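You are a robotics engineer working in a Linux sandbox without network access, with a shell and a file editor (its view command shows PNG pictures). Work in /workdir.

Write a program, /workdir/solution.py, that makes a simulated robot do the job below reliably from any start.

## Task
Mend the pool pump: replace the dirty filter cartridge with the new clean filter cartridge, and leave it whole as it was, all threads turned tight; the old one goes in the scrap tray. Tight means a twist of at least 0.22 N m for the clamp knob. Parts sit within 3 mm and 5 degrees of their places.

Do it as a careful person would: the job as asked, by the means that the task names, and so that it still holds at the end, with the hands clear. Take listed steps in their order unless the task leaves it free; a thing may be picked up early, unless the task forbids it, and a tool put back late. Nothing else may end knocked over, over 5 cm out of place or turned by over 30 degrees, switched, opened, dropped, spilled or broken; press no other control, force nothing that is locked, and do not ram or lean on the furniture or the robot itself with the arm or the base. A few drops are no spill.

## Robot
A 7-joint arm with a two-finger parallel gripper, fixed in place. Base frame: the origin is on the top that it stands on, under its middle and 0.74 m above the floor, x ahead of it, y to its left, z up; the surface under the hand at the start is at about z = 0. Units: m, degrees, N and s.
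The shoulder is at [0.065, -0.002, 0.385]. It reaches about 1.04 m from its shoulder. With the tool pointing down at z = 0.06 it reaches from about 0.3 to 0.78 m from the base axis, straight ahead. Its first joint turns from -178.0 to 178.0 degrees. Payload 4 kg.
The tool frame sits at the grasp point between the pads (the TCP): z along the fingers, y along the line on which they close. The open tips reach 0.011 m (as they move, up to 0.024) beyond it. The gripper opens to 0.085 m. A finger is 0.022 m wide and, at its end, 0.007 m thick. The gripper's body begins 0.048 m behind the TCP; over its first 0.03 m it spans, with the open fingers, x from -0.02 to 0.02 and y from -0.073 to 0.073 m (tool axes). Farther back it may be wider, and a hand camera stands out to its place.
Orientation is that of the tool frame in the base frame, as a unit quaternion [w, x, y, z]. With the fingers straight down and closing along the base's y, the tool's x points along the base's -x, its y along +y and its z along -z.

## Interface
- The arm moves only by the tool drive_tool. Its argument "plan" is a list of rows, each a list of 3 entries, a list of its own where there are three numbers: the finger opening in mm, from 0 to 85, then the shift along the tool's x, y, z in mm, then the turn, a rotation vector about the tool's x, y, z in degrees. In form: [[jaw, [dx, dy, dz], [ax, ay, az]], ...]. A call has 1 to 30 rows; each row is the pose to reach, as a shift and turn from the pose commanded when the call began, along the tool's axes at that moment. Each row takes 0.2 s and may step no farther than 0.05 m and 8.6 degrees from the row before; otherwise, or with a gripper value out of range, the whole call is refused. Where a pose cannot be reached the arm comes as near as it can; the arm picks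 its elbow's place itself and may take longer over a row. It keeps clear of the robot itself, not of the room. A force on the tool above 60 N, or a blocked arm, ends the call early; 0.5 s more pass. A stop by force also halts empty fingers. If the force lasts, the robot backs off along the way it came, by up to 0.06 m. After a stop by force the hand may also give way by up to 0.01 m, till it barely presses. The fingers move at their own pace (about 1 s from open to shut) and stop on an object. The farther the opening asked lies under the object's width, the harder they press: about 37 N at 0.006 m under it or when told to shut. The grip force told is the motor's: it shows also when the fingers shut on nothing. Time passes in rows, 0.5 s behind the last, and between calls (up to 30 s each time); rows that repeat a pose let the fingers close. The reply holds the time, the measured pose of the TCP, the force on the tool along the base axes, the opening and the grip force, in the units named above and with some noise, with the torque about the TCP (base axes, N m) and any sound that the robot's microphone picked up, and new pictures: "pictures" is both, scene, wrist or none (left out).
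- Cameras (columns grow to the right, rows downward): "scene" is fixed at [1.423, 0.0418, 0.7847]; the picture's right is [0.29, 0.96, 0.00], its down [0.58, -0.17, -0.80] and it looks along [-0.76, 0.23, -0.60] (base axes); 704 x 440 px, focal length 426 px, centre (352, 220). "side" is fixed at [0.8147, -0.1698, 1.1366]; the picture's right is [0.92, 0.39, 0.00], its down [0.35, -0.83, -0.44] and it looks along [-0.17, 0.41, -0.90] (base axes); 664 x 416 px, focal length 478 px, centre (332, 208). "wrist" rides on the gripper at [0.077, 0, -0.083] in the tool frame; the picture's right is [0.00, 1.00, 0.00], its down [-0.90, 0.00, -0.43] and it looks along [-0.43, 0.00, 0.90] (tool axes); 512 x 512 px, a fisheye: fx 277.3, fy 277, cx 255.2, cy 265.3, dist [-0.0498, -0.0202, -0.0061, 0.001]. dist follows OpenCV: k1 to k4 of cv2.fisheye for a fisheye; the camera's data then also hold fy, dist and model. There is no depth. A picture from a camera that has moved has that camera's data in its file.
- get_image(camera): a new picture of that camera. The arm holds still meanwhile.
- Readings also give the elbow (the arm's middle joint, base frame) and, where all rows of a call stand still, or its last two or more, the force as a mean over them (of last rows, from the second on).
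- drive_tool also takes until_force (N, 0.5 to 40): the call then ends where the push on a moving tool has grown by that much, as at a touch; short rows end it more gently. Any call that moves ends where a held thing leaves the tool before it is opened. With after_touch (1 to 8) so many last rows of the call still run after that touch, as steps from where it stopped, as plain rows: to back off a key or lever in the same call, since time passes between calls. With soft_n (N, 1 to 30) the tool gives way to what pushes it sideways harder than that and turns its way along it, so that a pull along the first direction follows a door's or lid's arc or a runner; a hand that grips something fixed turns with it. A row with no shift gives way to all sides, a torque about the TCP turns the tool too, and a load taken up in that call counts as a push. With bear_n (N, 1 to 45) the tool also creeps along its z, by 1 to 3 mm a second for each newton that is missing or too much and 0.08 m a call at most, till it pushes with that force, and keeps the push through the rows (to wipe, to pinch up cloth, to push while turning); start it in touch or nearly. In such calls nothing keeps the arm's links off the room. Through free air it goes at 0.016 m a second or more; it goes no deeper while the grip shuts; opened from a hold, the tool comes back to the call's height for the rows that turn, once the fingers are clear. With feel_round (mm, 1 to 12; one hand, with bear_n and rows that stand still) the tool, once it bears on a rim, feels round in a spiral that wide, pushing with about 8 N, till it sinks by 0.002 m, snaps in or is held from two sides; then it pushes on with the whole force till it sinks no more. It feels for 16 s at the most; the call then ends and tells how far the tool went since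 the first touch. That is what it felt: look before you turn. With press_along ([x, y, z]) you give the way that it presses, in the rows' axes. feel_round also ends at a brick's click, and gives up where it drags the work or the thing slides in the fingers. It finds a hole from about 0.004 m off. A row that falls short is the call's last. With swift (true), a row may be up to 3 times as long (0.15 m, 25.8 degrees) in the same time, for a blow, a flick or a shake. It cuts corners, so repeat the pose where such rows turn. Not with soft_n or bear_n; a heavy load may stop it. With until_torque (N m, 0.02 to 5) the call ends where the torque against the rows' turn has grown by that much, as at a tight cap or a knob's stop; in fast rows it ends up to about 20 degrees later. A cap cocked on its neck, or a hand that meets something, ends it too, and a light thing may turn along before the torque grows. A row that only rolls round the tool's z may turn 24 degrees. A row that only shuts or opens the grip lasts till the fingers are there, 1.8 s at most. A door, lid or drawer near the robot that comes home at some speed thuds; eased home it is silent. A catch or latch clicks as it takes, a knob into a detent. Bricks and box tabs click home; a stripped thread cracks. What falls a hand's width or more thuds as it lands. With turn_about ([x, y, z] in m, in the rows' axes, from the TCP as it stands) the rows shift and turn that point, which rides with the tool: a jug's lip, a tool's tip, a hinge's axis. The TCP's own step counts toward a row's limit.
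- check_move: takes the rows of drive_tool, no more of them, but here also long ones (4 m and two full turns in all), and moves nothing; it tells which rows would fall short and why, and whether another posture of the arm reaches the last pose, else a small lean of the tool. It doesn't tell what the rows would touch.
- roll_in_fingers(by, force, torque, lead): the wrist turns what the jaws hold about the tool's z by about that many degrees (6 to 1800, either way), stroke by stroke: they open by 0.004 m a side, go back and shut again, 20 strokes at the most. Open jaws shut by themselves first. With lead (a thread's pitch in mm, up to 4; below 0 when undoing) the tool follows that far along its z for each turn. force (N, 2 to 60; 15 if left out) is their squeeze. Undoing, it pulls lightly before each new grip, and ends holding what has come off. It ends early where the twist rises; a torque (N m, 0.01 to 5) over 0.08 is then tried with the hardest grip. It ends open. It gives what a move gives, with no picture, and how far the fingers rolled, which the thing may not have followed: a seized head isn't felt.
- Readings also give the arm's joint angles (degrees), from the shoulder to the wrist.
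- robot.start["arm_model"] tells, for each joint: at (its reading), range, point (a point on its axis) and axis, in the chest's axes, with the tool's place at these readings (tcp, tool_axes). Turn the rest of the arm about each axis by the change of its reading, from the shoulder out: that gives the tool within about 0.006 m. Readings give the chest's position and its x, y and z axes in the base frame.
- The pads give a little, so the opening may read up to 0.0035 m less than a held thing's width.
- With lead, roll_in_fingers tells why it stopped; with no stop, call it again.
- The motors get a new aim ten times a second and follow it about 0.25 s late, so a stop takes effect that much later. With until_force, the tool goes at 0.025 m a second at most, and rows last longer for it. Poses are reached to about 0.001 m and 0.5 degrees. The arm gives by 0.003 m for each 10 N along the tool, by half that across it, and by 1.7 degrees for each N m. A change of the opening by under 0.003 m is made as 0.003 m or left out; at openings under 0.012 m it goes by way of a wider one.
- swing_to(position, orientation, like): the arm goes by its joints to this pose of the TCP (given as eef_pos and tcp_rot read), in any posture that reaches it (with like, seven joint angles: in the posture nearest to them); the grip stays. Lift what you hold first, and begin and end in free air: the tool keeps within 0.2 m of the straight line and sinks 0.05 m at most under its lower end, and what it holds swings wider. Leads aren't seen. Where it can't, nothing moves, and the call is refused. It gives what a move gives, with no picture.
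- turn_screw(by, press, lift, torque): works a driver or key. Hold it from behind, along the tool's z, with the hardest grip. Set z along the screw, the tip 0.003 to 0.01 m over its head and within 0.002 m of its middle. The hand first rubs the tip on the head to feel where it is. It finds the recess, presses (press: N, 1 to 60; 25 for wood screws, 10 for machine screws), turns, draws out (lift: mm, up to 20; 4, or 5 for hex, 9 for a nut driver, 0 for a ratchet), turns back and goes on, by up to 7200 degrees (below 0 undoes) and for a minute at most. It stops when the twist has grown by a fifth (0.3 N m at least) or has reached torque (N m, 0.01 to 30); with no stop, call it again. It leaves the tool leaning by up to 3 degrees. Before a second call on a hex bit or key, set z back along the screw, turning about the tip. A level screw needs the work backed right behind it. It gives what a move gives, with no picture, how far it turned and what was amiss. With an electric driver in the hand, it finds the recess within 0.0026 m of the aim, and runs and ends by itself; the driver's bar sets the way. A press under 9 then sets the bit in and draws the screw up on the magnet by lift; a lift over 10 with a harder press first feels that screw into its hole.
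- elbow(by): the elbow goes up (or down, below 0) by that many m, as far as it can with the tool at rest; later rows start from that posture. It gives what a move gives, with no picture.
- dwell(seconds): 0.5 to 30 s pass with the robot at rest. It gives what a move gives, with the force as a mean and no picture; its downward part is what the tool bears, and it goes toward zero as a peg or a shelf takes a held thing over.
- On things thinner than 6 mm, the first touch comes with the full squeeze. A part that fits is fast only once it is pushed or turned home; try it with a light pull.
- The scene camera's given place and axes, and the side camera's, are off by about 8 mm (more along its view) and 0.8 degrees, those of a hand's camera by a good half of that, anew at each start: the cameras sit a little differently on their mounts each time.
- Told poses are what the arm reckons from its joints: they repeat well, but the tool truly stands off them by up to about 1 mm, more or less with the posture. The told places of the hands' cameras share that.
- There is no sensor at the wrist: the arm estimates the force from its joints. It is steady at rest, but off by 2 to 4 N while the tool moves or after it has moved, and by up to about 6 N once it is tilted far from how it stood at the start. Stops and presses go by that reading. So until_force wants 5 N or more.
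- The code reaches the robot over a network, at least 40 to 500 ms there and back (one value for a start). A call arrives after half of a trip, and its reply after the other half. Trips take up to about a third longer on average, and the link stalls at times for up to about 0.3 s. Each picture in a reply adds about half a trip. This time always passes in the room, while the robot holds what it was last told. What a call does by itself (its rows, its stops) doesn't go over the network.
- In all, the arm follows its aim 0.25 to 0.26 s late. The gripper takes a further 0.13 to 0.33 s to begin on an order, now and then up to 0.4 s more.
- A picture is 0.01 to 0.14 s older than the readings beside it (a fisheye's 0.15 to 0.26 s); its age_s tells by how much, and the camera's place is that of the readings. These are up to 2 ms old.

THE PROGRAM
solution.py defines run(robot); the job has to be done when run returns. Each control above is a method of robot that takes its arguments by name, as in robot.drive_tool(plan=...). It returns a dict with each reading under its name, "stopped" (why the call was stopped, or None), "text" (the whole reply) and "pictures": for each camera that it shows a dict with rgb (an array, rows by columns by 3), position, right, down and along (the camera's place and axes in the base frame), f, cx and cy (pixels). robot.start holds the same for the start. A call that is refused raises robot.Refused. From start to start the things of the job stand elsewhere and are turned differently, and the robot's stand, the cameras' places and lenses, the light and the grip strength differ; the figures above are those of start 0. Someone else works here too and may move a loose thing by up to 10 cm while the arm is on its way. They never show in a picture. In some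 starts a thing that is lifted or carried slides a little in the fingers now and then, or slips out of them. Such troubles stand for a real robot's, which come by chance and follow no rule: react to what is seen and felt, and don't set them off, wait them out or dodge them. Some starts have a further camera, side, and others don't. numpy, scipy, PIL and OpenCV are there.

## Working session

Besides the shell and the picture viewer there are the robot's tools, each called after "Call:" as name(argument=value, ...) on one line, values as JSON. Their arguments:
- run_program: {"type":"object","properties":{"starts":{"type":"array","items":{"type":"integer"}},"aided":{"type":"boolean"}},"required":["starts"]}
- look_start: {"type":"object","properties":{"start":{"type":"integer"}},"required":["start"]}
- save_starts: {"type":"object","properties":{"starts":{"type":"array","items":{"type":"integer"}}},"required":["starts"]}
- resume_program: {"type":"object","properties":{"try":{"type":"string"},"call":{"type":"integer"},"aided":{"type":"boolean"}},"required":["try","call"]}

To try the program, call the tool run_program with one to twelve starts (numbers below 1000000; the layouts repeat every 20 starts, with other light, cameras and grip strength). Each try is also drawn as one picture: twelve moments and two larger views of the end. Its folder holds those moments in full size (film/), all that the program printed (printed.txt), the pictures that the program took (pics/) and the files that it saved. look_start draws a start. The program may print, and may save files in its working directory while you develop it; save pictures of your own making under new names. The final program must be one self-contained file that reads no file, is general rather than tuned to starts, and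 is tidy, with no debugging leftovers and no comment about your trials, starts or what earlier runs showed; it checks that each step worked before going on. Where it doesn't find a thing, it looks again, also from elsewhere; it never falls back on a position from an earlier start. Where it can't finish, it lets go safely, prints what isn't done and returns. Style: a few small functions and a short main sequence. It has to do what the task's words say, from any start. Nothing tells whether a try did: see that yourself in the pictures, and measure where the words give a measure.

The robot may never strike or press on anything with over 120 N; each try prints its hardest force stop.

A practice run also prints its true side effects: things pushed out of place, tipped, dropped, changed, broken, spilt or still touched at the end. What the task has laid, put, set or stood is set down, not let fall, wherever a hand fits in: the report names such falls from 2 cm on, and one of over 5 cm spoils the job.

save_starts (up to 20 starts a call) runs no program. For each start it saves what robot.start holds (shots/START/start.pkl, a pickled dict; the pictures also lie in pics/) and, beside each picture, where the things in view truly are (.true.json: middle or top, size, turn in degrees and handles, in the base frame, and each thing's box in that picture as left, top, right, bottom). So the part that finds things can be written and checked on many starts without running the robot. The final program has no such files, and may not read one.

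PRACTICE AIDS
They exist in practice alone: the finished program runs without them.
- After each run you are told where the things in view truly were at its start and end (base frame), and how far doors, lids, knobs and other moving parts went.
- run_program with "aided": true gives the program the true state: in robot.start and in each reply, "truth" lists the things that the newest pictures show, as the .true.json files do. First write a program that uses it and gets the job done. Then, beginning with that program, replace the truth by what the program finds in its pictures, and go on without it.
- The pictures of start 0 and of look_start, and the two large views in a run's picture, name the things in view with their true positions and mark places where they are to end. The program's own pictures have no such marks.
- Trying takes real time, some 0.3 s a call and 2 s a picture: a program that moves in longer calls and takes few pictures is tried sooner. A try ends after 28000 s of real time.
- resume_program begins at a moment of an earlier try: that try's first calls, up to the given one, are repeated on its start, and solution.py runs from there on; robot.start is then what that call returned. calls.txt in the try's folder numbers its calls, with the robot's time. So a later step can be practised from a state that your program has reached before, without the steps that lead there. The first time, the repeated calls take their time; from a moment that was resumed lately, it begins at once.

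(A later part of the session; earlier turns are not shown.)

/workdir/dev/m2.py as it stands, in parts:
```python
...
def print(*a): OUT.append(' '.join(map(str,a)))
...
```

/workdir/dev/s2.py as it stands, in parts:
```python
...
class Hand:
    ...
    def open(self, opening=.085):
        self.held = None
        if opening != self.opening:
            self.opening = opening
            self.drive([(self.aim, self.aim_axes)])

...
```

```bash
cd /workdir; cut -c1-200 runs/009_start20/trace.txt | grep -v "   fit" | head -230
```

```text
   0.0 ==== STEP find_pump
   6.7 locate v1 pump [480. 260. 160.] 0.13  -> [508.1 282.8 160. ] 
  29.4 mount_error (v1,v2,v3,v4,v5,v6) [508.1 282.8 160. ]  -> ([ 2.3  5.6  8.   5.8  1.2 -3.6],[500.  274.6 160. ]) 
  29.4 ==== STEP remove_knob
  33.6 locate v7 clamp knob [500.  274.6 160. ] 0.13  -> [500.  274.8 160. ] 
  33.6 bare_spot   -> [500.   99.6   0. ] 
  36.8 open  0.061  -> None w 61.2 Mz -0.15
  41.8 open  0.03  -> None w 44.4 Mz 0.00
  46.0 stroke  0.16 280  -> False turn 140 Mz -0.03
  47.2 open  0.061  -> None w 61.2 Mz -0.09
  53.8 open  0.03  -> None w 45.5 Mz 0.07
  58.1 stroke  0.161 280  -> False turn 140 Mz 0.00
  59.9 open  0.061  -> None w 61.2 Mz 0.06
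  66.6 open  0.03  -> None w 45.1 Mz -0.11
  70.9 stroke  0.1619 280  -> False turn 140 Mz 0.00
  72.3 open  0.061  -> None w 60.9 Mz -0.11
  79.0 open  0.03  -> None w 44.4 Mz -0.02
  83.5 stroke  0.1629 280  -> False turn 140 Mz -0.11
  84.7 open  0.061  -> None w 61.2 Mz -0.07
  91.3 open  0.03  -> None w 45.5 Mz -0.03
  95.7 stroke  0.1639 280  -> False turn 140 Mz -0.07
  96.8 open  0.061  -> None w 61.2 Mz -0.05
 103.5 open  0.03  -> None w 45.1 Mz -0.09
 107.8 stroke  0.1649 280  -> False turn 140 Mz -0.17
 109.2 open  0.061  -> None w 61.6 Mz -0.08
 116.2 open  0.03  -> None w 44.4 Mz 0.05
 120.6 stroke  0.1658 280  -> False turn 140 Mz -0.05
 122.4 open  0.061  -> None w 61.2 Mz 0.00
 128.9 open  0.03  -> None w 45.5 Mz -0.03
 133.2 stroke  0.1668 280  -> False turn 140 Mz -0.11
 136.3 take_hold  clamp knob [500.2 275.3 179.8]  -> None [ 0.5  0.1 23.6]
 136.3 clear_turn  [500.   99.6  24. ]  -> 0 
 148.8 STOP stopped in row 8: the force on the tool changed by as much as was aske [0.4995, 0.0991, 0.0244] [-1.0, 0.6, 2.2]
 149.9 held_place   -> [500.1  99.    0.8] slide [500.1  99.    0.8] err [ 0.1 -0.2  0. ]
 149.9 lower  [500.   99.6   0. ] 0  -> 0.000779 
 151.5 open  0.07  -> None w 70.3 Mz 0.04
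 156.8 locate v10 clamp knob [500.   99.6   0. ] 0.13  -> [499.7  99.5   0. ] 
 156.8 ==== STEP remove_dome
 159.7 locate v11 filter dome [500.  274.8  45. ] 0.13  -> [500.  274.5  45. ] 
 159.7 bare_spot   -> [460.  449.8   0. ] 
 161.1 open   -> None w 85.1 Mz -0.05
 164.8 locate v12 filter dome [500.  274.5  45. ] 0.012  -> [500.  274.5  45. ] 
 169.2 locate v13 filter dome [500.  274.5  45. ] 0.012  -> [499.8 274.6  45. ] 
 171.0 open  0.022  -> None w 36.7 Mz -0.14
 172.1 take_hold  filter dome [499.8 274.6  45. ]  -> None [  0.8  -0.1 114.4]
 173.8 clear_turn  [460.  449.8 114. ]  -> -90 
 183.7 STOP stopped in row 8: the force on the tool changed by as much as was aske [0.4594, 0.4497, 0.1143] [0.3, 1.7, 1.0]
 184.8 held_place   -> [459.7 449.4  -0.1] slide [459.7 449.4  -0.1] err [0. 0. 0.]
 184.8 lower  [460.  449.8   0. ] -90  -> -0.0001046 
 186.4 open  0.062  -> None w 61.9 Mz -0.10
 192.7 locate v16 filter dome [460.  449.8   0. ] 0.13  -> [460.2 449.2   0. ] 
 192.7 ==== STEP scrap_dirty_cartridge
 196.4 locate v18 scrap tray [220. 252.   0.] 0.13  -> [242. 268.   0.] 
 200.0 locate v19 dirty cartridge [500.  274.8  30. ] 0.13  -> [500.1 274.6  30. ] 
 201.6 open   -> None w 85.1 Mz -0.15
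 205.6 locate v20 dirty cartridge [500.1 274.6  30. ] 0.012  -> [500.  274.6  30. ] 
 210.1 locate v21 dirty cartridge [500.  274.6  30. ] 0.012  -> [499.6 274.6  30. ] 
 211.8 open  0.038  -> None w 53.9 Mz -0.02
 212.9 take_hold  dirty cartridge [499.6 274.6  30. ]  -> None [-0.4 -0.1 98.4]
 220.4 locate v23 scrap tray [242. 268.   0.] 0.13  -> [242. 268.   0.] 
 226.4 STOP stopped in row 8: the force on the tool changed by as much as was aske [0.2427, 0.268, 0.1025] [0.0, 0.8, -0.2]
 227.5 held_place   -> [242.6 267.6   3.7] slide [242.6 267.6   4.1] err [0.  0.2 0. ]
 227.5 lower  [242. 268.   4.] 0  -> -0.0003232 
 229.1 open  0.078  -> None w 78.0 Mz -0.01
 233.6 locate v25 scrap tray [242. 268.   0.] 0.13  -> [244. 272.   0.] 
 235.7 locate v26 dirty cartridge [242. 268.   4.] 0.13  -> [243.2 267.7   4. ] 
 235.7 ==== STEP <lambda>
 239.3 locate v27 clean cartridge [500.  274.8  30. ] 0.13  -> None 
 243.6 locate v29 clean cartridge [820. 196.   0.] 0.13  -> [833.7 209.5   0. ] 
 244.8 open   -> None w 85.1 Mz -0.06
 249.1 locate v30 clean cartridge [833.7 209.5   0. ] 0.012  -> [833.6 209.2   0. ] 
 253.6 locate v31 clean cartridge [833.6 209.2   0. ] 0.012  -> [833.7 209.    0. ] 
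 255.3 open  0.038  -> None w 53.9 Mz 0.01
 256.4 take_hold  clean cartridge [833.7 209.    0. ]  -> None [-37.6   0.4  88.3]
 264.5 locate v33 pump's bowl [500.  274.8   0. ] 0.13  -> [499.4 274.4   0. ] 
 271.2 STOP stopped in row 12: the force on the tool changed by as much as was ask [0.4996, 0.2747, 0.1262] [-0.1, 1.2, 1.5]
 272.3 held_place   -> [499.8 274.5  30.3] slide [499.8 274.5  30.2] err [ 0.  -0.1  0. ]
 272.3 lower  [499.4 274.4  30. ] {'lead_in': 0.014} -> 0.0003375 
 273.9 open  0.078  -> None w 78.0 Mz 0.00
 278.6 locate v35 clean cartridge [499.4 274.4  30. ] 0.13  -> [500.3 274.5  30. ] 
 278.6 ==== STEP <lambda>
 281.7 locate v36 filter dome [460.2 449.2   0. ] 0.13  -> [460.1 449.2   0. ] 
 282.9 open   -> None w 84.7 Mz -0.08
 282.9 clear_turn  [460.1 449.2 114. ]  -> 0 
 287.0 locate v37 filter dome [460.1 449.2   0. ] 0.012  -> [460.3 449.2   0. ] 
 291.4 locate v38 filter dome [460.3 449.2   0. ] 0.012  -> [460.  449.4   0. ] 
 293.6 open  0.022  -> None w 36.7 Mz 0.02
 294.7 take_hold  filter dome [460.  449.4   0. ]  -> None [  0.6   0.2 114.2]
 301.3 locate v40 pump's bowl [499.4 274.4   0. ] 0.13  -> [499.9 274.7   0. ] 
 308.9 STOP stopped in row 19: the force on the tool changed by as much as was ask [0.4995, 0.2755, 0.1594] [-1.3, 1.1, 0.9]
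 309.9 held_place   -> [499.8 275.   45.3] slide [499.8 275.   45.2] err [-0.5 -0.7  0. ]
 309.9 lower  [499.9 274.7  45. ] {'lead_in': 0.041} -> 0.0003069 
 311.6 open  0.062  -> None w 61.9 Mz -0.07
 316.0 locate v42 filter dome [499.9 274.7  45. ] 0.13  -> [499.6 275.   45. ] 
 316.0 ==== STEP start_knob
 318.8 locate v43 clamp knob [499.7  99.5   0. ] 0.13  -> [499.8  99.6   0. ] 
 320.2 open   -> None w 85.1 Mz -0.10
 320.2 clear_turn  [499.8  99.6  24. ]  -> 0 
 325.1 locate v44 clamp knob [499.8  99.6   0. ] 0.012  -> [500.   99.5   0. ] 
 329.6 locate v45 clamp knob [500.   99.5   0. ] 0.012  -> [499.4  99.2   0. ] 
 331.4 open  0.03  -> None w 45.5 Mz 0.01
 332.4 take_hold  clamp knob [499.4  99.2   0. ]  -> None [-0.7 -0.1 23.9]
 339.6 locate v47 pump's rod [499.9 274.7   0. ] 0.13  -> [499.8 275.    0. ] 
 345.5 STOP stopped in row 11: the force on the tool changed by as much as was ask [0.4997, 0.2749, 0.1913] [-1.6, 0.1, 0.0]
 346.6 held_place   -> [499.  274.7 167.6] slide [499.  274.7 167.4] err [0. 0. 0.]
 346.6 lower  [499.8 275.  167.5] {'lead_in': 0.011} -> 0.0001287 
 352.3 open   -> None w 84.7 Mz 0.01
 359.4 locate v49 clamp knob [499.8 275.  167.5] 0.13  -> [500.1 274.8 167.5] 
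 359.4 ==== STEP tighten_knob
 361.5 locate v50 clamp knob [500.1 274.8 167.5] 0.13  -> [500.1 274.9 167.5] 
 364.7 open  0.061  -> None w 60.9 Mz -0.03
 369.8 open  0.03  -> None w 44.1 Mz -0.03
 375.4 stroke  0.161 -280 {'until_torque': 0.3} -> False turn -140 Mz 0.08
 376.9 open  0.061  -> None w 60.9 Mz 0.00
 376.9 open  0.061  -> None w 60.9 Mz 0.00
 383.5 open  0.03  -> None w 45.1 Mz -0.10
 390.7 stroke  0.161 -280 {'until_torque': 0.3} -> False turn -140 Mz -0.02
 392.7 open  0.061  -> None w 60.9 Mz -0.18
 392.7 open  0.061  -> None w 60.9 Mz -0.18
 399.2 open  0.03  -> None w 45.1 Mz -0.03
 403.6 stroke  0.161 -280 {'until_torque': 0.3} -> False turn -140 Mz -0.15
 405.0 open  0.061  -> None w 61.2 Mz -0.14
 405.0 open  0.061  -> None w 61.2 Mz -0.14
 411.5 open  0.03  -> None w 44.4 Mz -0.04
 415.9 stroke  0.161 -280 {'until_torque': 0.3} -> False turn -140 Mz 0.01
 417.1 open  0.061  -> None w 60.9 Mz 0.05
 417.1 open  0.061  -> None w 60.9 Mz 0.05
 423.8 open  0.03  -> None w 45.1 Mz -0.11
 430.1 stroke  0.161 -280 {'until_torque': 0.3} -> False turn -140 Mz 0.03
 432.2 open  0.061  -> None w 60.9 Mz -0.01
 432.2 open  0.061  -> None w 60.9 Mz -0.01
 438.9 open  0.03  -> None w 45.5 Mz -0.24
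 442.1 STOP stopped in row 5: the torque grew by the amount asked; the commanded p [0.5, 0.2745, 0.1853] [-1.7, 3.8, 1.9]
 442.1 stroke  0.161 -280 {'until_torque': 0.3} -> True turn 32 Mz 0.02
 443.5 open  0.061  -> None w 61.2 Mz -0.03
 443.5 open  0.061  -> None w 61.2 Mz -0.03
 446.7 open  0.03  -> None w 44.8 Mz -0.08
 450.1 stroke  0.161 -40 {'rate': 3, 'until_torque': 0.5} -> False turn -20 Mz -0.11
 451.3 open  0.061  -> None w 61.6 Mz -0.02
 451.3 open  0.061  -> None w 61.6 Mz -0.02
 456.4 open  0.03  -> None w 45.5 Mz -0.09
 462.1 stroke  0.161 -280 {'until_torque': 0.3} -> False turn -140 Mz -0.13
 463.6 open  0.061  -> None w 61.2 Mz -0.03
 463.6 open  0.061  -> None w 61.2 Mz -0.03
 470.4 open  0.03  -> None w 44.8 Mz 0.07
 474.4 STOP stopped in row 11: the torque grew by the amount asked; the commanded  [0.4995, 0.2752, 0.1845] [-5.2, 1.2, 4.8]
 474.4 stroke  0.161 -280 {'until_torque': 0.3} -> True turn -77 Mz -0.57
 475.8 open  0.061  -> None w 61.2 Mz -0.08
 475.8 open  0.061  -> None w 61.2 Mz -0.08
 479.7 open  0.03  -> None w 45.1 Mz -0.66
 481.4 STOP stopped in row 4: the torque grew by the amount asked; the commanded p [0.4997, 0.2746, 0.185] [-2.3, 0.7, 2.6]
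 481.4 stroke  0.161 -40 {'rate': 3, 'until_torque': 0.5} -> True turn 14 Mz 0.31
 483.0 open  0.061  -> None w 61.2 Mz -0.03
 483.0 open  0.061  -> None w 61.2 Mz -0.03
 486.2 open  0.03  -> None w 45.1 Mz 0.30
 488.1 STOP stopped in row 5: the torque grew by the amount asked; the commanded p [0.5004, 0.2752, 0.1852] [0.2, -1.2, 1.1]
 488.1 stroke  0.161 -40 {'rate': 3, 'until_torque': 0.5} -> True turn 9 Mz -0.22
 489.3 open  0.061  -> None w 61.2 Mz -0.09
 489.3 open  0.061  -> None w 61.2 Mz -0.09
 492.3 open  0.03  -> None w 45.5 Mz 0.20
 494.9 STOP stopped in row 8: the torque grew by the amount asked; the commanded p [0.4999, 0.2749, 0.1852] [-1.7, 3.2, -1.3]
 494.9 stroke  0.161 -40 {'rate': 3, 'until_torque': 0.5} -> True turn 3 Mz -0.13
 496.1 open  0.061  -> None w 61.2 Mz -0.01
 496.1 open  0.061  -> None w 61.2 Mz -0.01
 499.1 open  0.03  -> None w 45.5 Mz -0.24
 501.7 STOP stopped in row 9: the torque grew by the amount asked; the commanded p [0.5003, 0.2751, 0.1852] [-2.3, 5.0, 0.7]
 501.7 stroke  0.161 -40 {'rate': 3, 'until_torque': 0.5} -> True turn 2 Mz -0.34
 502.9 open  0.061  -> None w 61.2 Mz -0.20
 502.9 open  0.061  -> None w 61.2 Mz -0.20
 505.8 open  0.03  -> None w 45.5 Mz -0.04
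 506.8 STOP stopped in row 2: the torque grew by the amount asked; the commanded p [0.5002, 0.2749, 0.185] [-1.6, 0.6, 0.9]
 506.8 stroke  0.161 -40 {'rate': 3, 'until_torque': 0.5} -> True turn 20 Mz -0.29
 508.1 open  0.061  -> None w 61.6 Mz -0.05
 508.1 open  0.061  -> None w 61.6 Mz -0.05
 511.2 open  0.03  -> None w 45.5 Mz -0.47
 512.1 STOP stopped in row 2: the torque grew by the amount asked; the commanded p [0.5001, 0.2748, 0.185] [-0.8, 1.0, 1.1]
 512.1 stroke  0.161 -40 {'rate': 3, 'until_torque': 0.5} -> True turn 19 Mz -0.57
 513.4 open  0.061  -> None w 61.6 Mz -0.06
 513.4 open  0.061  -> None w 61.6 Mz -0.06
 516.3 open  0.03  -> None w 45.5 Mz 0.15
 518.8 STOP stopped in row 10: the torque grew by the amount asked; the commanded  [0.5001, 0.275, 0.185] [-0.2, 0.2, 0.5]
 518.8 stroke  0.161 -40 {'rate': 3, 'until_torque': 0.5} -> True turn 0 Mz -0.81
 520.0 open  0.061  -> None w 61.2 Mz -0.04
 520.0 open  0.061  -> None w 61.2 Mz -0.04
 523.2 open  0.03  -> None w 45.1 Mz 0.40
 524.1 STOP stopped in row 2: the torque grew by the amount asked; the commanded p [0.4998, 0.2747, 0.1848] [0.7, 2.8, 0.2]
 524.1 stroke  0.161 -40 {'rate': 3, 'until_torque': 0.5} -> True turn 20 Mz -0.20
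 525.5 open  0.061  -> None w 61.2 Mz -0.01
 525.5 open  0.061  -> None w 61.2 Mz -0.01
 528.6 open  0.03  -> None w 45.1 Mz 0.23
 529.7 STOP stopped in row 3: the torque grew by the amount asked; the commanded p [0.4999, 0.2748, 0.1848] [0.2, 2.3, -0.6]
 529.7 stroke  0.161 -40 {'rate': 3, 'until_torque': 0.5} -> True turn 18 Mz -0.41
 530.9 open  0.061  -> None w 61.6 Mz -0.14
 530.9 open  0.061  -> None w 61.6 Mz -0.14
 533.9 open  0.03  -> None w 45.1 Mz 0.45
 534.9 STOP stopped in row 2: the torque grew by the amount asked; the commanded p [0.4998, 0.2748, 0.1849] [0.4, 2.1, 1.0]
 534.9 stroke  0.161 -40 {'rate': 3, 'until_torque': 0.5} -> True turn 20 Mz -0.39
 536.3 open  0.061  -> None w 61.2 Mz 0.01
 536.3 open  0.061  -> None w 61.2 Mz 0.01
 539.5 open  0.03  -> None w 45.1 Mz -0.06
 540.5 STOP stopped in row 2: the torque grew by the amount asked; the commanded p [0.4999, 0.2748, 0.1851] [-1.2, 3.3, 2.2]
 540.5 stroke  0.161 -40 {'rate': 3, 'until_torque': 0.5} -> True turn 20 Mz -0.18
 541.9 open  0.061  -> None w 61.2 Mz -0.04
 541.9 PRINT Setback: the knob does not get tight.
 543.1 open   -> None w 85.1 Mz -0.06
 547.2 locate v51 clamp knob [500.1 274.9 167.5] 0.13  -> [500.  274.8 159.9] 
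 550.2 open  0.061  -> None w 61.2 Mz -0.02
 555.7 open  0.03  -> None w 45.1 Mz -0.09
 556.6 STOP stopped in row 1: the torque grew by the amount asked; the commanded p [0.4991, 0.2752, 0.1849] [-1.3, 1.7, 1.4]
 556.6 stroke  0.161 -280 {'until_torque': 0.3} -> True turn 139 Mz -0.58
 557.8 open  0.061  -> None w 61.2 Mz -0.14
 557.8 open  0.061  -> None w 61.2 Mz -0.14
 562.0 open  0.03  -> None w 45.1 Mz -0.15
 563.0 STOP stopped in row 3: the torque grew by the amount asked; the commanded p [0.4999, 0.2749, 0.1855] [-1.1, 2.3, -0.7]
 563.0 stroke  0.161 -40 {'rate': 3, 'until_torque': 0.5} -> True turn 19 Mz -0.58
 564.2 open  0.061  -> None w 61.2 Mz -0.10
 564.2 open  0.061  -> None w 61.2 Mz -0.10
 567.2 open  0.03  -> None w 45.1 Mz 0.31
 568.1 STOP stopped in row 2: the torque grew by the amount asked; the commanded p [0.5, 0.275, 0.1855] [-1.7, 3.4, 0.0]
 568.1 stroke  0.161 -40 {'rate': 3, 'until_torque': 0.5} -> True turn 20 Mz -0.37
 569.3 open  0.061  -> None w 61.2 Mz 0.02
 569.3 open  0.061  -> None w 61.2 Mz 0.02
 572.3 open  0.03  -> None w 45.1 Mz 0.01
 573.3 STOP stopped in row 2: the torque grew by the amount asked; the commanded p [0.5, 0.275, 0.1854] [-1.1, 1.4, 1.2]
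 573.3 stroke  0.161 -40 {'rate': 3, 'until_torque': 0.5} -> True turn 20 Mz -0.11
 574.5 open  0.061  -> None w 61.2 Mz -0.02
 574.5 open  0.061  -> None w 61.2 Mz -0.02
 577.5 open  0.03  -> None w 45.1 Mz 0.37
 578.4 STOP stopped in row 2: the torque grew by the amount asked; the commanded p [0.4999, 0.275, 0.1854] [-1.5, -0.2, 1.0]
 578.4 stroke  0.161 -40 {'rate': 3, 'until_torque': 0.5} -> True turn 20 Mz -0.54
```

View /workdir/runs/009_start20/film.png

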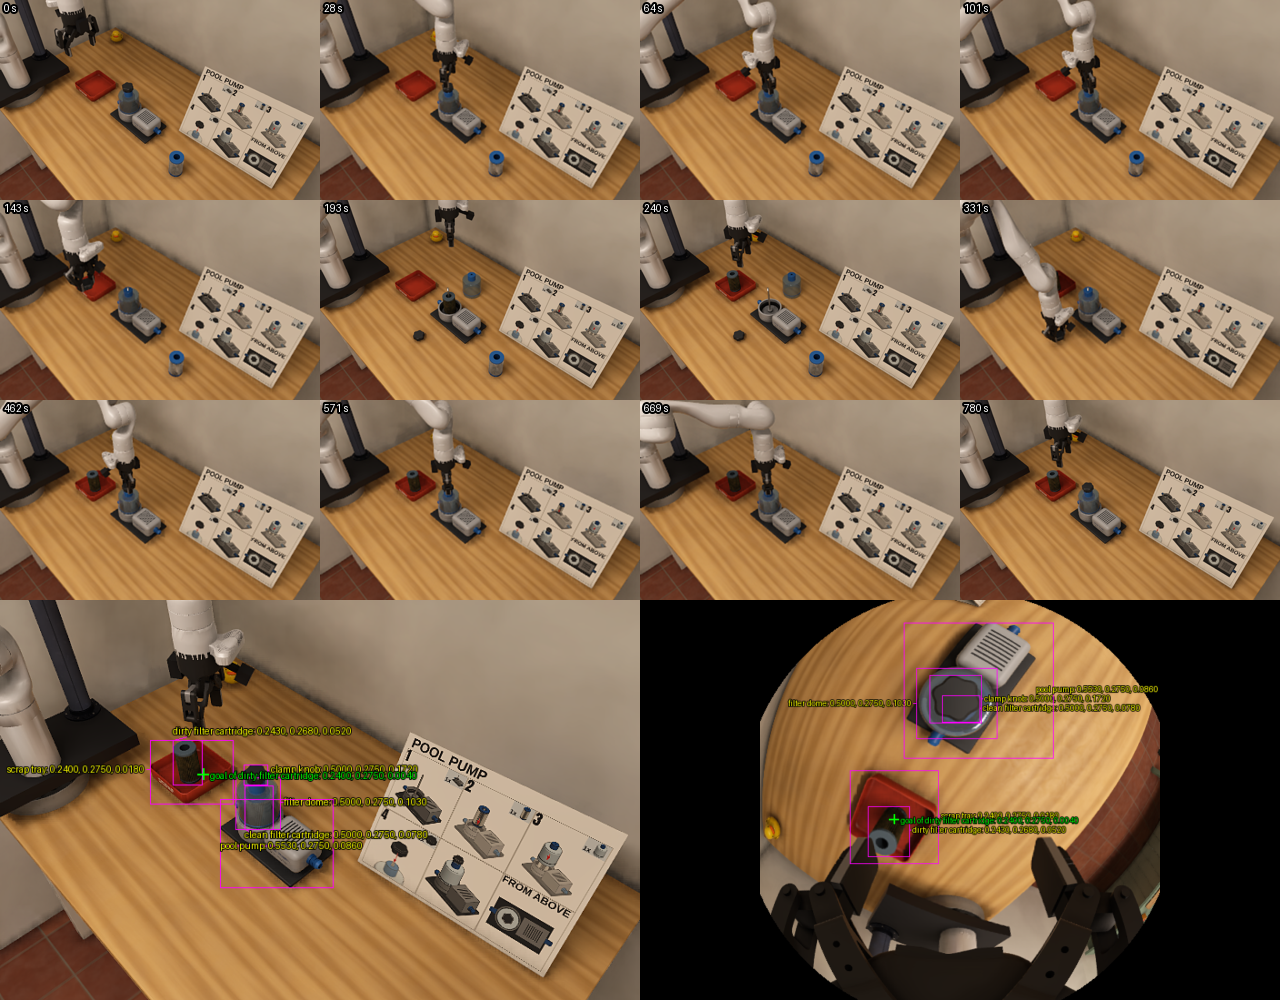

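```bash
cd /workdir; grep -n -i -B3 -A28 "def tighten" dev/m2.py | head -80; for r in 21 34; do echo == $r; grep -A400 "STEP tighten" runs/009_start$r/trace.txt | grep -v "   fit" | grep -E "stroke|open  0.03|PRINT|locate" | cut -c1-110 | head -64 | awk '{printf "%s | ", $0; if (NR%2==0) print ""}' | sed -e "s/{'rate': 3, 'until_torque': 0.5}//g" -e "s/{'until_torque': 0.3}//g" -e 's/-> None//g'; done
```

```text
== 21
 451.5 locate v50 clamp knob [ 512.7 -123.8  167.5] 0.13  -> [ 512.7 -123.8  167.5]  |  463.2 open  0.03   w 44.8 Mz 0.16 | 
 468.5 stroke  0.161 -280  -> False turn -140 Mz 0.12 |  478.4 open  0.03   w 44.8 Mz 0.10 | 
 483.0 stroke  0.161 -280  -> False turn -140 Mz 0.15 |  492.0 open  0.03   w 45.6 Mz 0.02 | 
 496.6 stroke  0.161 -280  -> False turn -140 Mz 0.21 |  505.7 open  0.03   w 44.8 Mz 0.10 | 
 511.0 stroke  0.161 -280  -> False turn -140 Mz 0.12 |  520.9 open  0.03   w 44.8 Mz -0.06 | 
 528.0 stroke  0.161 -280  -> False turn -140 Mz -0.07 |  537.2 open  0.03   w 45.6 Mz 0.05 | 
 541.8 stroke  0.161 -280  -> False turn -140 Mz 0.13 |  551.1 open  0.03   w 44.8 Mz -0.01 | 
 556.4 stroke  0.161 -280  -> False turn -140 Mz 0.10 |  565.4 open  0.03   w 45.2 Mz 0.15 | 
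 567.7 stroke  0.161 -280  -> True turn 49 Mz 0.09 |  573.7 open  0.03   w 44.5 Mz 0.53 | 
 576.9 stroke  0.161 -40  -> True turn 4 Mz 0.04 |  582.4 open  0.03   w 45.6 Mz 0.28 | 
 583.8 stroke  0.161 -40  -> True turn 19 Mz -0.52 |  589.5 open  0.03   w 45.6 Mz -0.56 | 
 592.5 stroke  0.161 -40  -> True turn 3 Mz 0.09 |  598.3 open  0.03   w 45.6 Mz 0.43 | 
 599.7 stroke  0.161 -40  -> True turn 20 Mz 0.06 |  605.4 open  0.03   w 45.6 Mz 0.18 | 
 606.8 stroke  0.161 -40  -> True turn 19 Mz -0.30 |  612.8 open  0.03   w 45.6 Mz -0.23 | 
 614.1 stroke  0.161 -40  -> True turn 20 Mz -0.64 |  619.7 open  0.03   w 45.6 Mz 0.45 | 
 621.0 stroke  0.161 -40  -> True turn 20 Mz -0.16 |  626.8 open  0.03   w 45.6 Mz -0.26 | 
 629.5 stroke  0.161 -40  -> True turn 1 Mz -0.58 |  635.6 open  0.03   w 45.2 Mz 0.41 | 
 636.9 stroke  0.161 -40  -> True turn 20 Mz -0.04 |  642.7 open  0.03   w 45.6 Mz -0.29 | 
 644.0 stroke  0.161 -40  -> True turn 20 Mz -0.47 |  650.0 open  0.03   w 45.6 Mz -0.26 | 
 651.2 stroke  0.161 -40  -> True turn 20 Mz -0.47 |  656.9 open  0.03   w 45.6 Mz -0.33 | 
 659.9 stroke  0.161 -40  -> True turn 1 Mz -0.85 |  661.6 PRINT Setback: the knob does not get tight. | 
 668.5 locate v51 clamp knob [ 512.7 -123.8  167.5] 0.13  -> [ 512.6 -123.5  159.9]  |  678.9 open  0.03   w 45.2 Mz -0.06 | 
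 680.1 stroke  0.161 -280  -> True turn 139 Mz -0.50 |  687.1 open  0.03   w 45.2 Mz 0.60 | 
 688.4 stroke  0.161 -40  -> True turn 20 Mz -0.16 |  694.2 open  0.03   w 45.6 Mz -0.32 | 
 697.4 stroke  0.161 -40  -> True turn -0 Mz 0.30 |  703.5 open  0.03   w 45.2 Mz 0.30 | 
 704.8 stroke  0.161 -40  -> True turn 20 Mz -0.54 |  710.5 open  0.03   w 45.2 Mz -0.15 | 
 711.8 stroke  0.161 -40  -> True turn 20 Mz -0.36 |  717.6 open  0.03   w 45.2 Mz -0.24 | 
 718.9 stroke  0.161 -40  -> True turn 20 Mz -0.32 |  724.8 open  0.03   w 45.2 Mz -0.41 | 
 726.1 stroke  0.161 -40  -> True turn 20 Mz 0.20 |  731.7 open  0.03   w 45.2 Mz 0.24 | 
 733.0 stroke  0.161 -40  -> True turn 19 Mz -0.31 |  738.8 open  0.03   w 45.2 Mz 0.14 | 
 740.1 stroke  0.161 -40  -> True turn 20 Mz -0.33 |  745.7 open  0.03   w 45.2 Mz 0.01 | 
 749.3 stroke  0.161 -40  -> True turn -1 Mz -0.75 |  755.4 open  0.03   w 45.2 Mz -0.34 | 
== 34
 384.5 locate v50 clamp knob [ 512.7 -124.1  167.5] 0.13  -> [ 512.7 -124.1  167.5]  |  394.4 open  0.03   w 45.0 Mz 0.02 | 
 399.9 stroke  0.161 -280  -> False turn -140 Mz 0.13 |  408.2 open  0.03   w 45.0 Mz 0.15 | 
 412.4 stroke  0.161 -280  -> False turn -140 Mz 0.00 |  420.5 open  0.03   w 45.6 Mz 0.03 | 
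 426.0 stroke  0.161 -280  -> False turn -140 Mz 0.08 |  433.9 open  0.03   w 45.0 Mz 0.08 | 
 438.2 stroke  0.161 -280  -> False turn -140 Mz -0.01 |  446.1 open  0.03   w 45.0 Mz -0.07 | 
 448.4 stroke  0.161 -280  -> True turn 57 Mz 0.10 |  453.2 open  0.03   w 44.0 Mz 0.05 | 
 456.6 stroke  0.161 -40  -> False turn -20 Mz 0.14 |  463.2 open  0.03   w 45.3 Mz 0.10 | 
 467.5 stroke  0.161 -280  -> False turn -140 Mz 0.05 |  475.9 open  0.03   w 45.3 Mz 0.09 | 
 480.2 stroke  0.161 -280  -> False turn -140 Mz 0.03 |  488.3 open  0.03   w 44.0 Mz 0.13 | 
 492.6 stroke  0.161 -280  -> True turn -101 Mz -0.26 |  498.7 open  0.03   w 44.0 Mz 0.53 | 
 499.7 stroke  0.161 -40  -> True turn 20 Mz -0.46 |  504.2 open  0.03   w 44.0 Mz 0.20 | 
 506.6 stroke  0.161 -40  -> True turn 6 Mz 0.56 |  511.1 open  0.03   w 45.6 Mz -0.45 | 
 513.4 stroke  0.161 -40  -> True turn 3 Mz 0.30 |  517.9 open  0.03   w 45.6 Mz 0.20 | 
 521.0 stroke  0.161 -40  -> True turn 3 Mz -1.04 |  525.6 open  0.03   w 45.6 Mz 0.43 | 
 526.7 stroke  0.161 -40  -> True turn 19 Mz -0.67 |  531.4 open  0.03   w 45.6 Mz -0.52 | 
 532.4 stroke  0.161 -40  -> True turn 20 Mz -0.33 |  537.3 open  0.03   w 45.6 Mz 0.10 | 
 538.4 stroke  0.161 -40  -> True turn 18 Mz 0.03 |  543.1 open  0.03   w 45.6 Mz 0.68 | 
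 544.2 stroke  0.161 -40  -> True turn 20 Mz 0.40 |  549.5 open  0.03   w 45.6 Mz -0.42 | 
 550.6 stroke  0.161 -40  -> True turn 20 Mz 0.15 |  555.2 open  0.03   w 45.6 Mz 0.41 | 
 556.3 stroke  0.161 -40  -> True turn 19 Mz -0.89 |  561.0 open  0.03   w 45.6 Mz -0.49 | 
 562.0 stroke  0.161 -40  -> True turn 19 Mz -0.91 |  563.3 PRINT Setback: the knob does not get tight. | 
 568.9 locate v51 clamp knob [ 512.7 -124.1  167.5] 0.13  -> [ 512.4 -123.8  160.1]  |  578.7 open  0.03   w 45.6 Mz 0.23 | 
 579.7 stroke  0.161 -280  -> True turn 140 Mz -0.38 |  586.4 open  0.03   w 45.6 Mz -0.39 | 
 587.5 stroke  0.161 -40  -> True turn 20 Mz -0.18 |  592.0 open  0.03   w 45.6 Mz 0.47 | 
 593.0 stroke  0.161 -40  -> True turn 21 Mz -0.21 |  598.1 open  0.03   w 45.6 Mz -0.48 | 
 599.2 stroke  0.161 -40  -> True turn 20 Mz -0.57 |  603.7 open  0.03   w 45.6 Mz 0.26 | 
 604.7 stroke  0.161 -40  -> True turn 20 Mz 0.11 |  609.5 open  0.03   w 45.6 Mz 0.58 | 
 610.6 stroke  0.161 -40  -> True turn 20 Mz -0.46 |  615.1 open  0.03   w 45.6 Mz 0.67 | 
 616.1 stroke  0.161 -40  -> True turn 20 Mz -0.70 |  621.0 open  0.03   w 45.6 Mz 0.64 | 
 622.1 stroke  0.161 -40  -> True turn 20 Mz 0.19 |  626.8 open  0.03   w 45.6 Mz 0.45 | 
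 627.9 stroke  0.161 -40  -> True turn 19 Mz -0.02 |  632.8 open  0.03   w 45.6 Mz 0.15 | 
 633.8 stroke  0.161 -40  -> True turn 20 Mz 0.27 |  638.5 open  0.03   w 45.6 Mz -0.29 | 
```

```bash
cd /workdir; ls runs/009_start20 runs/009_start20/pics | head -20; grep -n "torque" runs/009_start20/calls.txt | head -5; sed -n 1,5p runs/009_start20/calls.txt; cat runs/009_start20/printed.txt
```

```text
runs/009_start20:
calls.txt
film
film.png
pics
printed.txt
solution.py
trace.txt
views.pkl

runs/009_start20/pics:
000_scene.json
000_scene.png
000_side.json
000_side.png
000_wrist.json
000_wrist.png
001_wrist.json
001_wrist.png
002_scene.json
1 0.1 s get_image
2 0.2 s get_image
3 5.6 s drive_tool
4 6.7 s dwell
5 6.7 s get_image
542s Setback: the knob does not get tight.
674s Setback: the knob does not get tight.
778s The clean cartridge is in, the knob is tight and the dirty cartridge is in the tray.
end 780s feels 0
```

```bash
cd /workdir; grep -n "torque" dev/m2.py dev/m1.py; sed -n '/until_torque/,+22p' dev/m2.py | head -70; python - <<'E'
import pickle
L=pickle.load(open('runs/008_start1/log.pkl','rb'))
print(type(L),len(L)); print(L[-1].keys() if isinstance(L[-1],dict) else type(L[-1]))
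E
```

```text
dev/m2.py:130:        st=h.roll(-140.,until_torque=.3); print('stroke',i,h.turn,h.o['moment'],h.o['ft_force'])
dev/m1.py:121:        st=h.roll(-140.,until_torque=.3); print('stroke',i,h.turn,h.o['moment'],h.o['ft_force'])
dev/m1.py:126:        st=h.roll(-20.,rate=3,until_torque=.4); print('final',h.turn,m,h.o['moment'],h.o['ft_force']); h.snap('fin',KNOB[0])
        st=h.roll(-140.,until_torque=.3); print('stroke',i,h.turn,h.o['moment'],h.o['ft_force'])
        if st or i in (0,5): t=h.snap('do',KNOB[0])
        if st and t['foot_top_z'][0]<.1605: break
    def azim():
        c=h.robot.get_image(camera='wrist'); r=c['pictures']['wrist']['right']; return np.degrees(np.arctan2(r[1],r[0])),[t['yaw'] for t in c['truth'] if t['name']==KNOB[0]]
    def twist(by):
        h.grip(60); h.roll(40.); h.go(at(K,.184),tilt=0.); h.grip(30); a0=azim(); m0=h.o['moment'][2]
        h.roll(40.-by,rate=2); a1=azim(); m1=h.o['moment'][2]; h.grip(60); a2=azim(); m2=h.o['moment'][2]
        print('TWIST',by,'knob',a0[1],a1[1],a2[1],'lag',round((a1[0]-a0[0]+by)/1.7,2),'relax',round((a1[0]-a2[0])/1.7,2),'Mz',m0,m1,m2,'d',round(m1-m2,2),round(m1-m0,2))
    for by in (6,6,6,6,6,12,25): twist(by)
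    h.grip(66); h.go(at(K,.28)); h.snap('end',KNOB[0])
def run(robot):
    h=Hand(robot)
    try: job(h,robot)
    except Exception as e:
        import traceback; print(traceback.format_exc())
    pickle.dump(h.log,open('log.pkl','wb')); open('out.txt','w').write('\n'.join(OUT)); builtins.print([l[:300] for l in OUT if 'LOST' in l][-1:])
<class 'list'> 63
dict_keys(['tag', 'pic', 'p', 'R', 'aim', 'truth', 'w', 't'])
```

```bash
cd /workdir; for r in 1 11 12 15 3; do echo == $r; grep -E "stroke|TWIST|STOP.*torque|torque grew" runs/008_start$r/out.txt | tail -11 | cut -c1-330; done
```

```text
== 1
stroke 5 -140.0 [-0.12, -0.08, -0.01] [-3.1, -0.9, 3.0]
stroke 6 -140.0 [-0.13, -0.2, -0.07] [-2.2, -0.8, 1.8]
   STOP 371.4 stopped in row 5: the torque grew by the amount asked; the commanded pose is now the measured one
stroke 7 61.72076628800767 [-0.18, -0.49, -0.35] [-0.9, 0.0, 0.4]
TWIST 6 knob [-119.0] [-123.0] [-123.0] lag 0.44 relax 0.38 Mz -0.16 0.35 -0.13 d 0.48 0.51
TWIST 6 knob [-123.0] [-128.0] [-128.0] lag 0.55 relax 0.65 Mz 0.14 0.42 -0.08 d 0.5 0.28
TWIST 6 knob [-128.0] [-132.0] [-132.0] lag 0.56 relax 0.65 Mz 0.0 0.44 -0.14 d 0.58 0.44
TWIST 6 knob [-132.0] [-137.0] [-137.0] lag 0.77 relax 0.68 Mz -0.24 0.63 -0.08 d 0.71 0.87
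TWIST 6 knob [-137.0] [-140.0] [-140.0] lag 0.83 relax 0.99 Mz -0.14 0.48 -0.11 d 0.59 0.62
TWIST 12 knob [-140.0] [-141.0] [-141.0] lag 0.77 relax 0.87 Mz 0.31 0.75 0.02 d 0.73 0.44
TWIST 25 knob [-141.0] [-142.0] [-142.0] lag 0.2 relax 0.04 Mz -0.37 -0.26 -0.12 d -0.14 0.11
== 11
stroke 5 -140.0 [0.21, 0.09, 0.17] [0.1, -0.6, 0.2]
stroke 6 -140.0 [0.23, -0.28, 0.1] [-3.9, 1.5, 0.8]
   STOP 460.1 stopped in row 5: the torque grew by the amount asked; the commanded pose is now the measured one
stroke 7 55.96547994797038 [-0.06, -0.91, -0.31] [-3.4, -2.1, 1.8]
TWIST 6 knob [-121.0] [-126.0] [-126.0] lag 0.21 relax 0.11 Mz 0.16 0.44 -0.01 d 0.45 0.28
TWIST 6 knob [-126.0] [-130.0] [-130.0] lag 0.33 relax 0.45 Mz -0.07 0.23 0.03 d 0.2 0.3
TWIST 6 knob [-131.0] [-136.0] [-136.0] lag 0.15 relax 0.39 Mz 0.34 0.66 -0.01 d 0.67 0.32
TWIST 6 knob [-136.0] [-140.0] [-140.0] lag 0.25 relax 0.37 Mz 0.42 0.76 0.01 d 0.75 0.34
TWIST 6 knob [-140.0] [-141.0] [-141.0] lag 0.9 relax 0.86 Mz -0.14 0.79 0.1 d 0.69 0.93
TWIST 12 knob [-141.0] [-146.0] [-146.0] lag 0.91 relax 0.24 Mz 0.32 0.98 0.02 d 0.96 0.66
TWIST 25 knob [-146.0] [-152.0] [-152.0] lag 0.63 relax 0.52 Mz 0.06 0.89 0.08 d 0.81 0.83
== 12
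== 15
stroke 6 -140.0 [0.05, -0.07, -0.13] [-1.5, 0.4, 0.4]
stroke 7 -140.0 [-0.04, -0.16, 0.04] [-2.5, -0.2, -1.9]
   STOP 392.5 stopped in row 8: the torque grew by the amount asked; the commanded pose is now the measured one
stroke 8 -26.599632890859027 [-0.04, -0.04, -0.44] [0.2, -1.9, 1.3]
TWIST 6 knob [-169.0] [-174.0] [-174.0] lag 0.63 relax 0.65 Mz -0.08 0.34 -0.11 d 0.45 0.42
TWIST 6 knob [-174.0] [-178.0] [-179.0] lag 0.74 relax 0.03 Mz -0.04 0.76 -0.07 d 0.83 0.8
TWIST 6 knob [-179.0] [178.0] [178.0] lag 0.89 relax 0.72 Mz -0.2 1.02 0.13 d 0.89 1.22
TWIST 6 knob [178.0] [178.0] [178.0] lag 0.99 relax 0.7 Mz 0.23 0.8 -0.07 d 0.87 0.57
TWIST 6 knob [178.0] [178.0] [178.0] lag 0.98 relax 0.15 Mz 0.08 0.71 -0.08 d 0.79 0.63
TWIST 12 knob [178.0] [174.0] [174.0] lag 1.18 relax 1.29 Mz 0.1 1.01 -0.17 d 1.18 0.91
TWIST 25 knob [174.0] [170.0] [169.0] lag 0.75 relax 0.67 Mz -0.4 0.72 -0.07 d 0.79 1.12
== 3
stroke 5 -140.0 [-0.09, -0.7, 0.16] [-3.7, -1.5, -1.0]
stroke 6 -140.0 [0.39, -0.36, 0.02] [-1.8, -3.2, 0.4]
   STOP 452.8 stopped in row 5: the torque grew by the amount asked; the commanded pose is now the measured one
stroke 7 41.572537234775155 [0.15, -0.69, -0.19] [-0.9, -1.8, 0.9]
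TWIST 6 knob [-41.0] [-46.0] [-46.0] lag 0.44 relax 0.44 Mz 0.3 0.62 0.14 d 0.48 0.32
TWIST 6 knob [-46.0] [-50.0] [-50.0] lag 0.53 relax 0.48 Mz -0.13 0.77 0.09 d 0.68 0.9
TWIST 6 knob [-50.0] [-55.0] [-55.0] lag 0.57 relax 0.44 Mz 0.14 0.9 0.07 d 0.83 0.76
TWIST 6 knob [-55.0] [-59.0] [-59.0] lag 0.48 relax 0.52 Mz -0.3 0.35 0.02 d 0.33 0.65
TWIST 6 knob [-59.0] [-60.0] [-60.0] lag 0.91 relax 0.23 Mz -0.06 0.9 0.01 d 0.89 0.96
TWIST 12 knob [-60.0] [-64.0] [-64.0] lag 1.23 relax 0.87 Mz -0.03 1.14 0.17 d 0.97 1.17
TWIST 25 knob [-64.0] [-64.0] [-64.0] lag 0.46 relax 0.2 Mz -0.06 0.58 0.09 d 0.49 0.64
```

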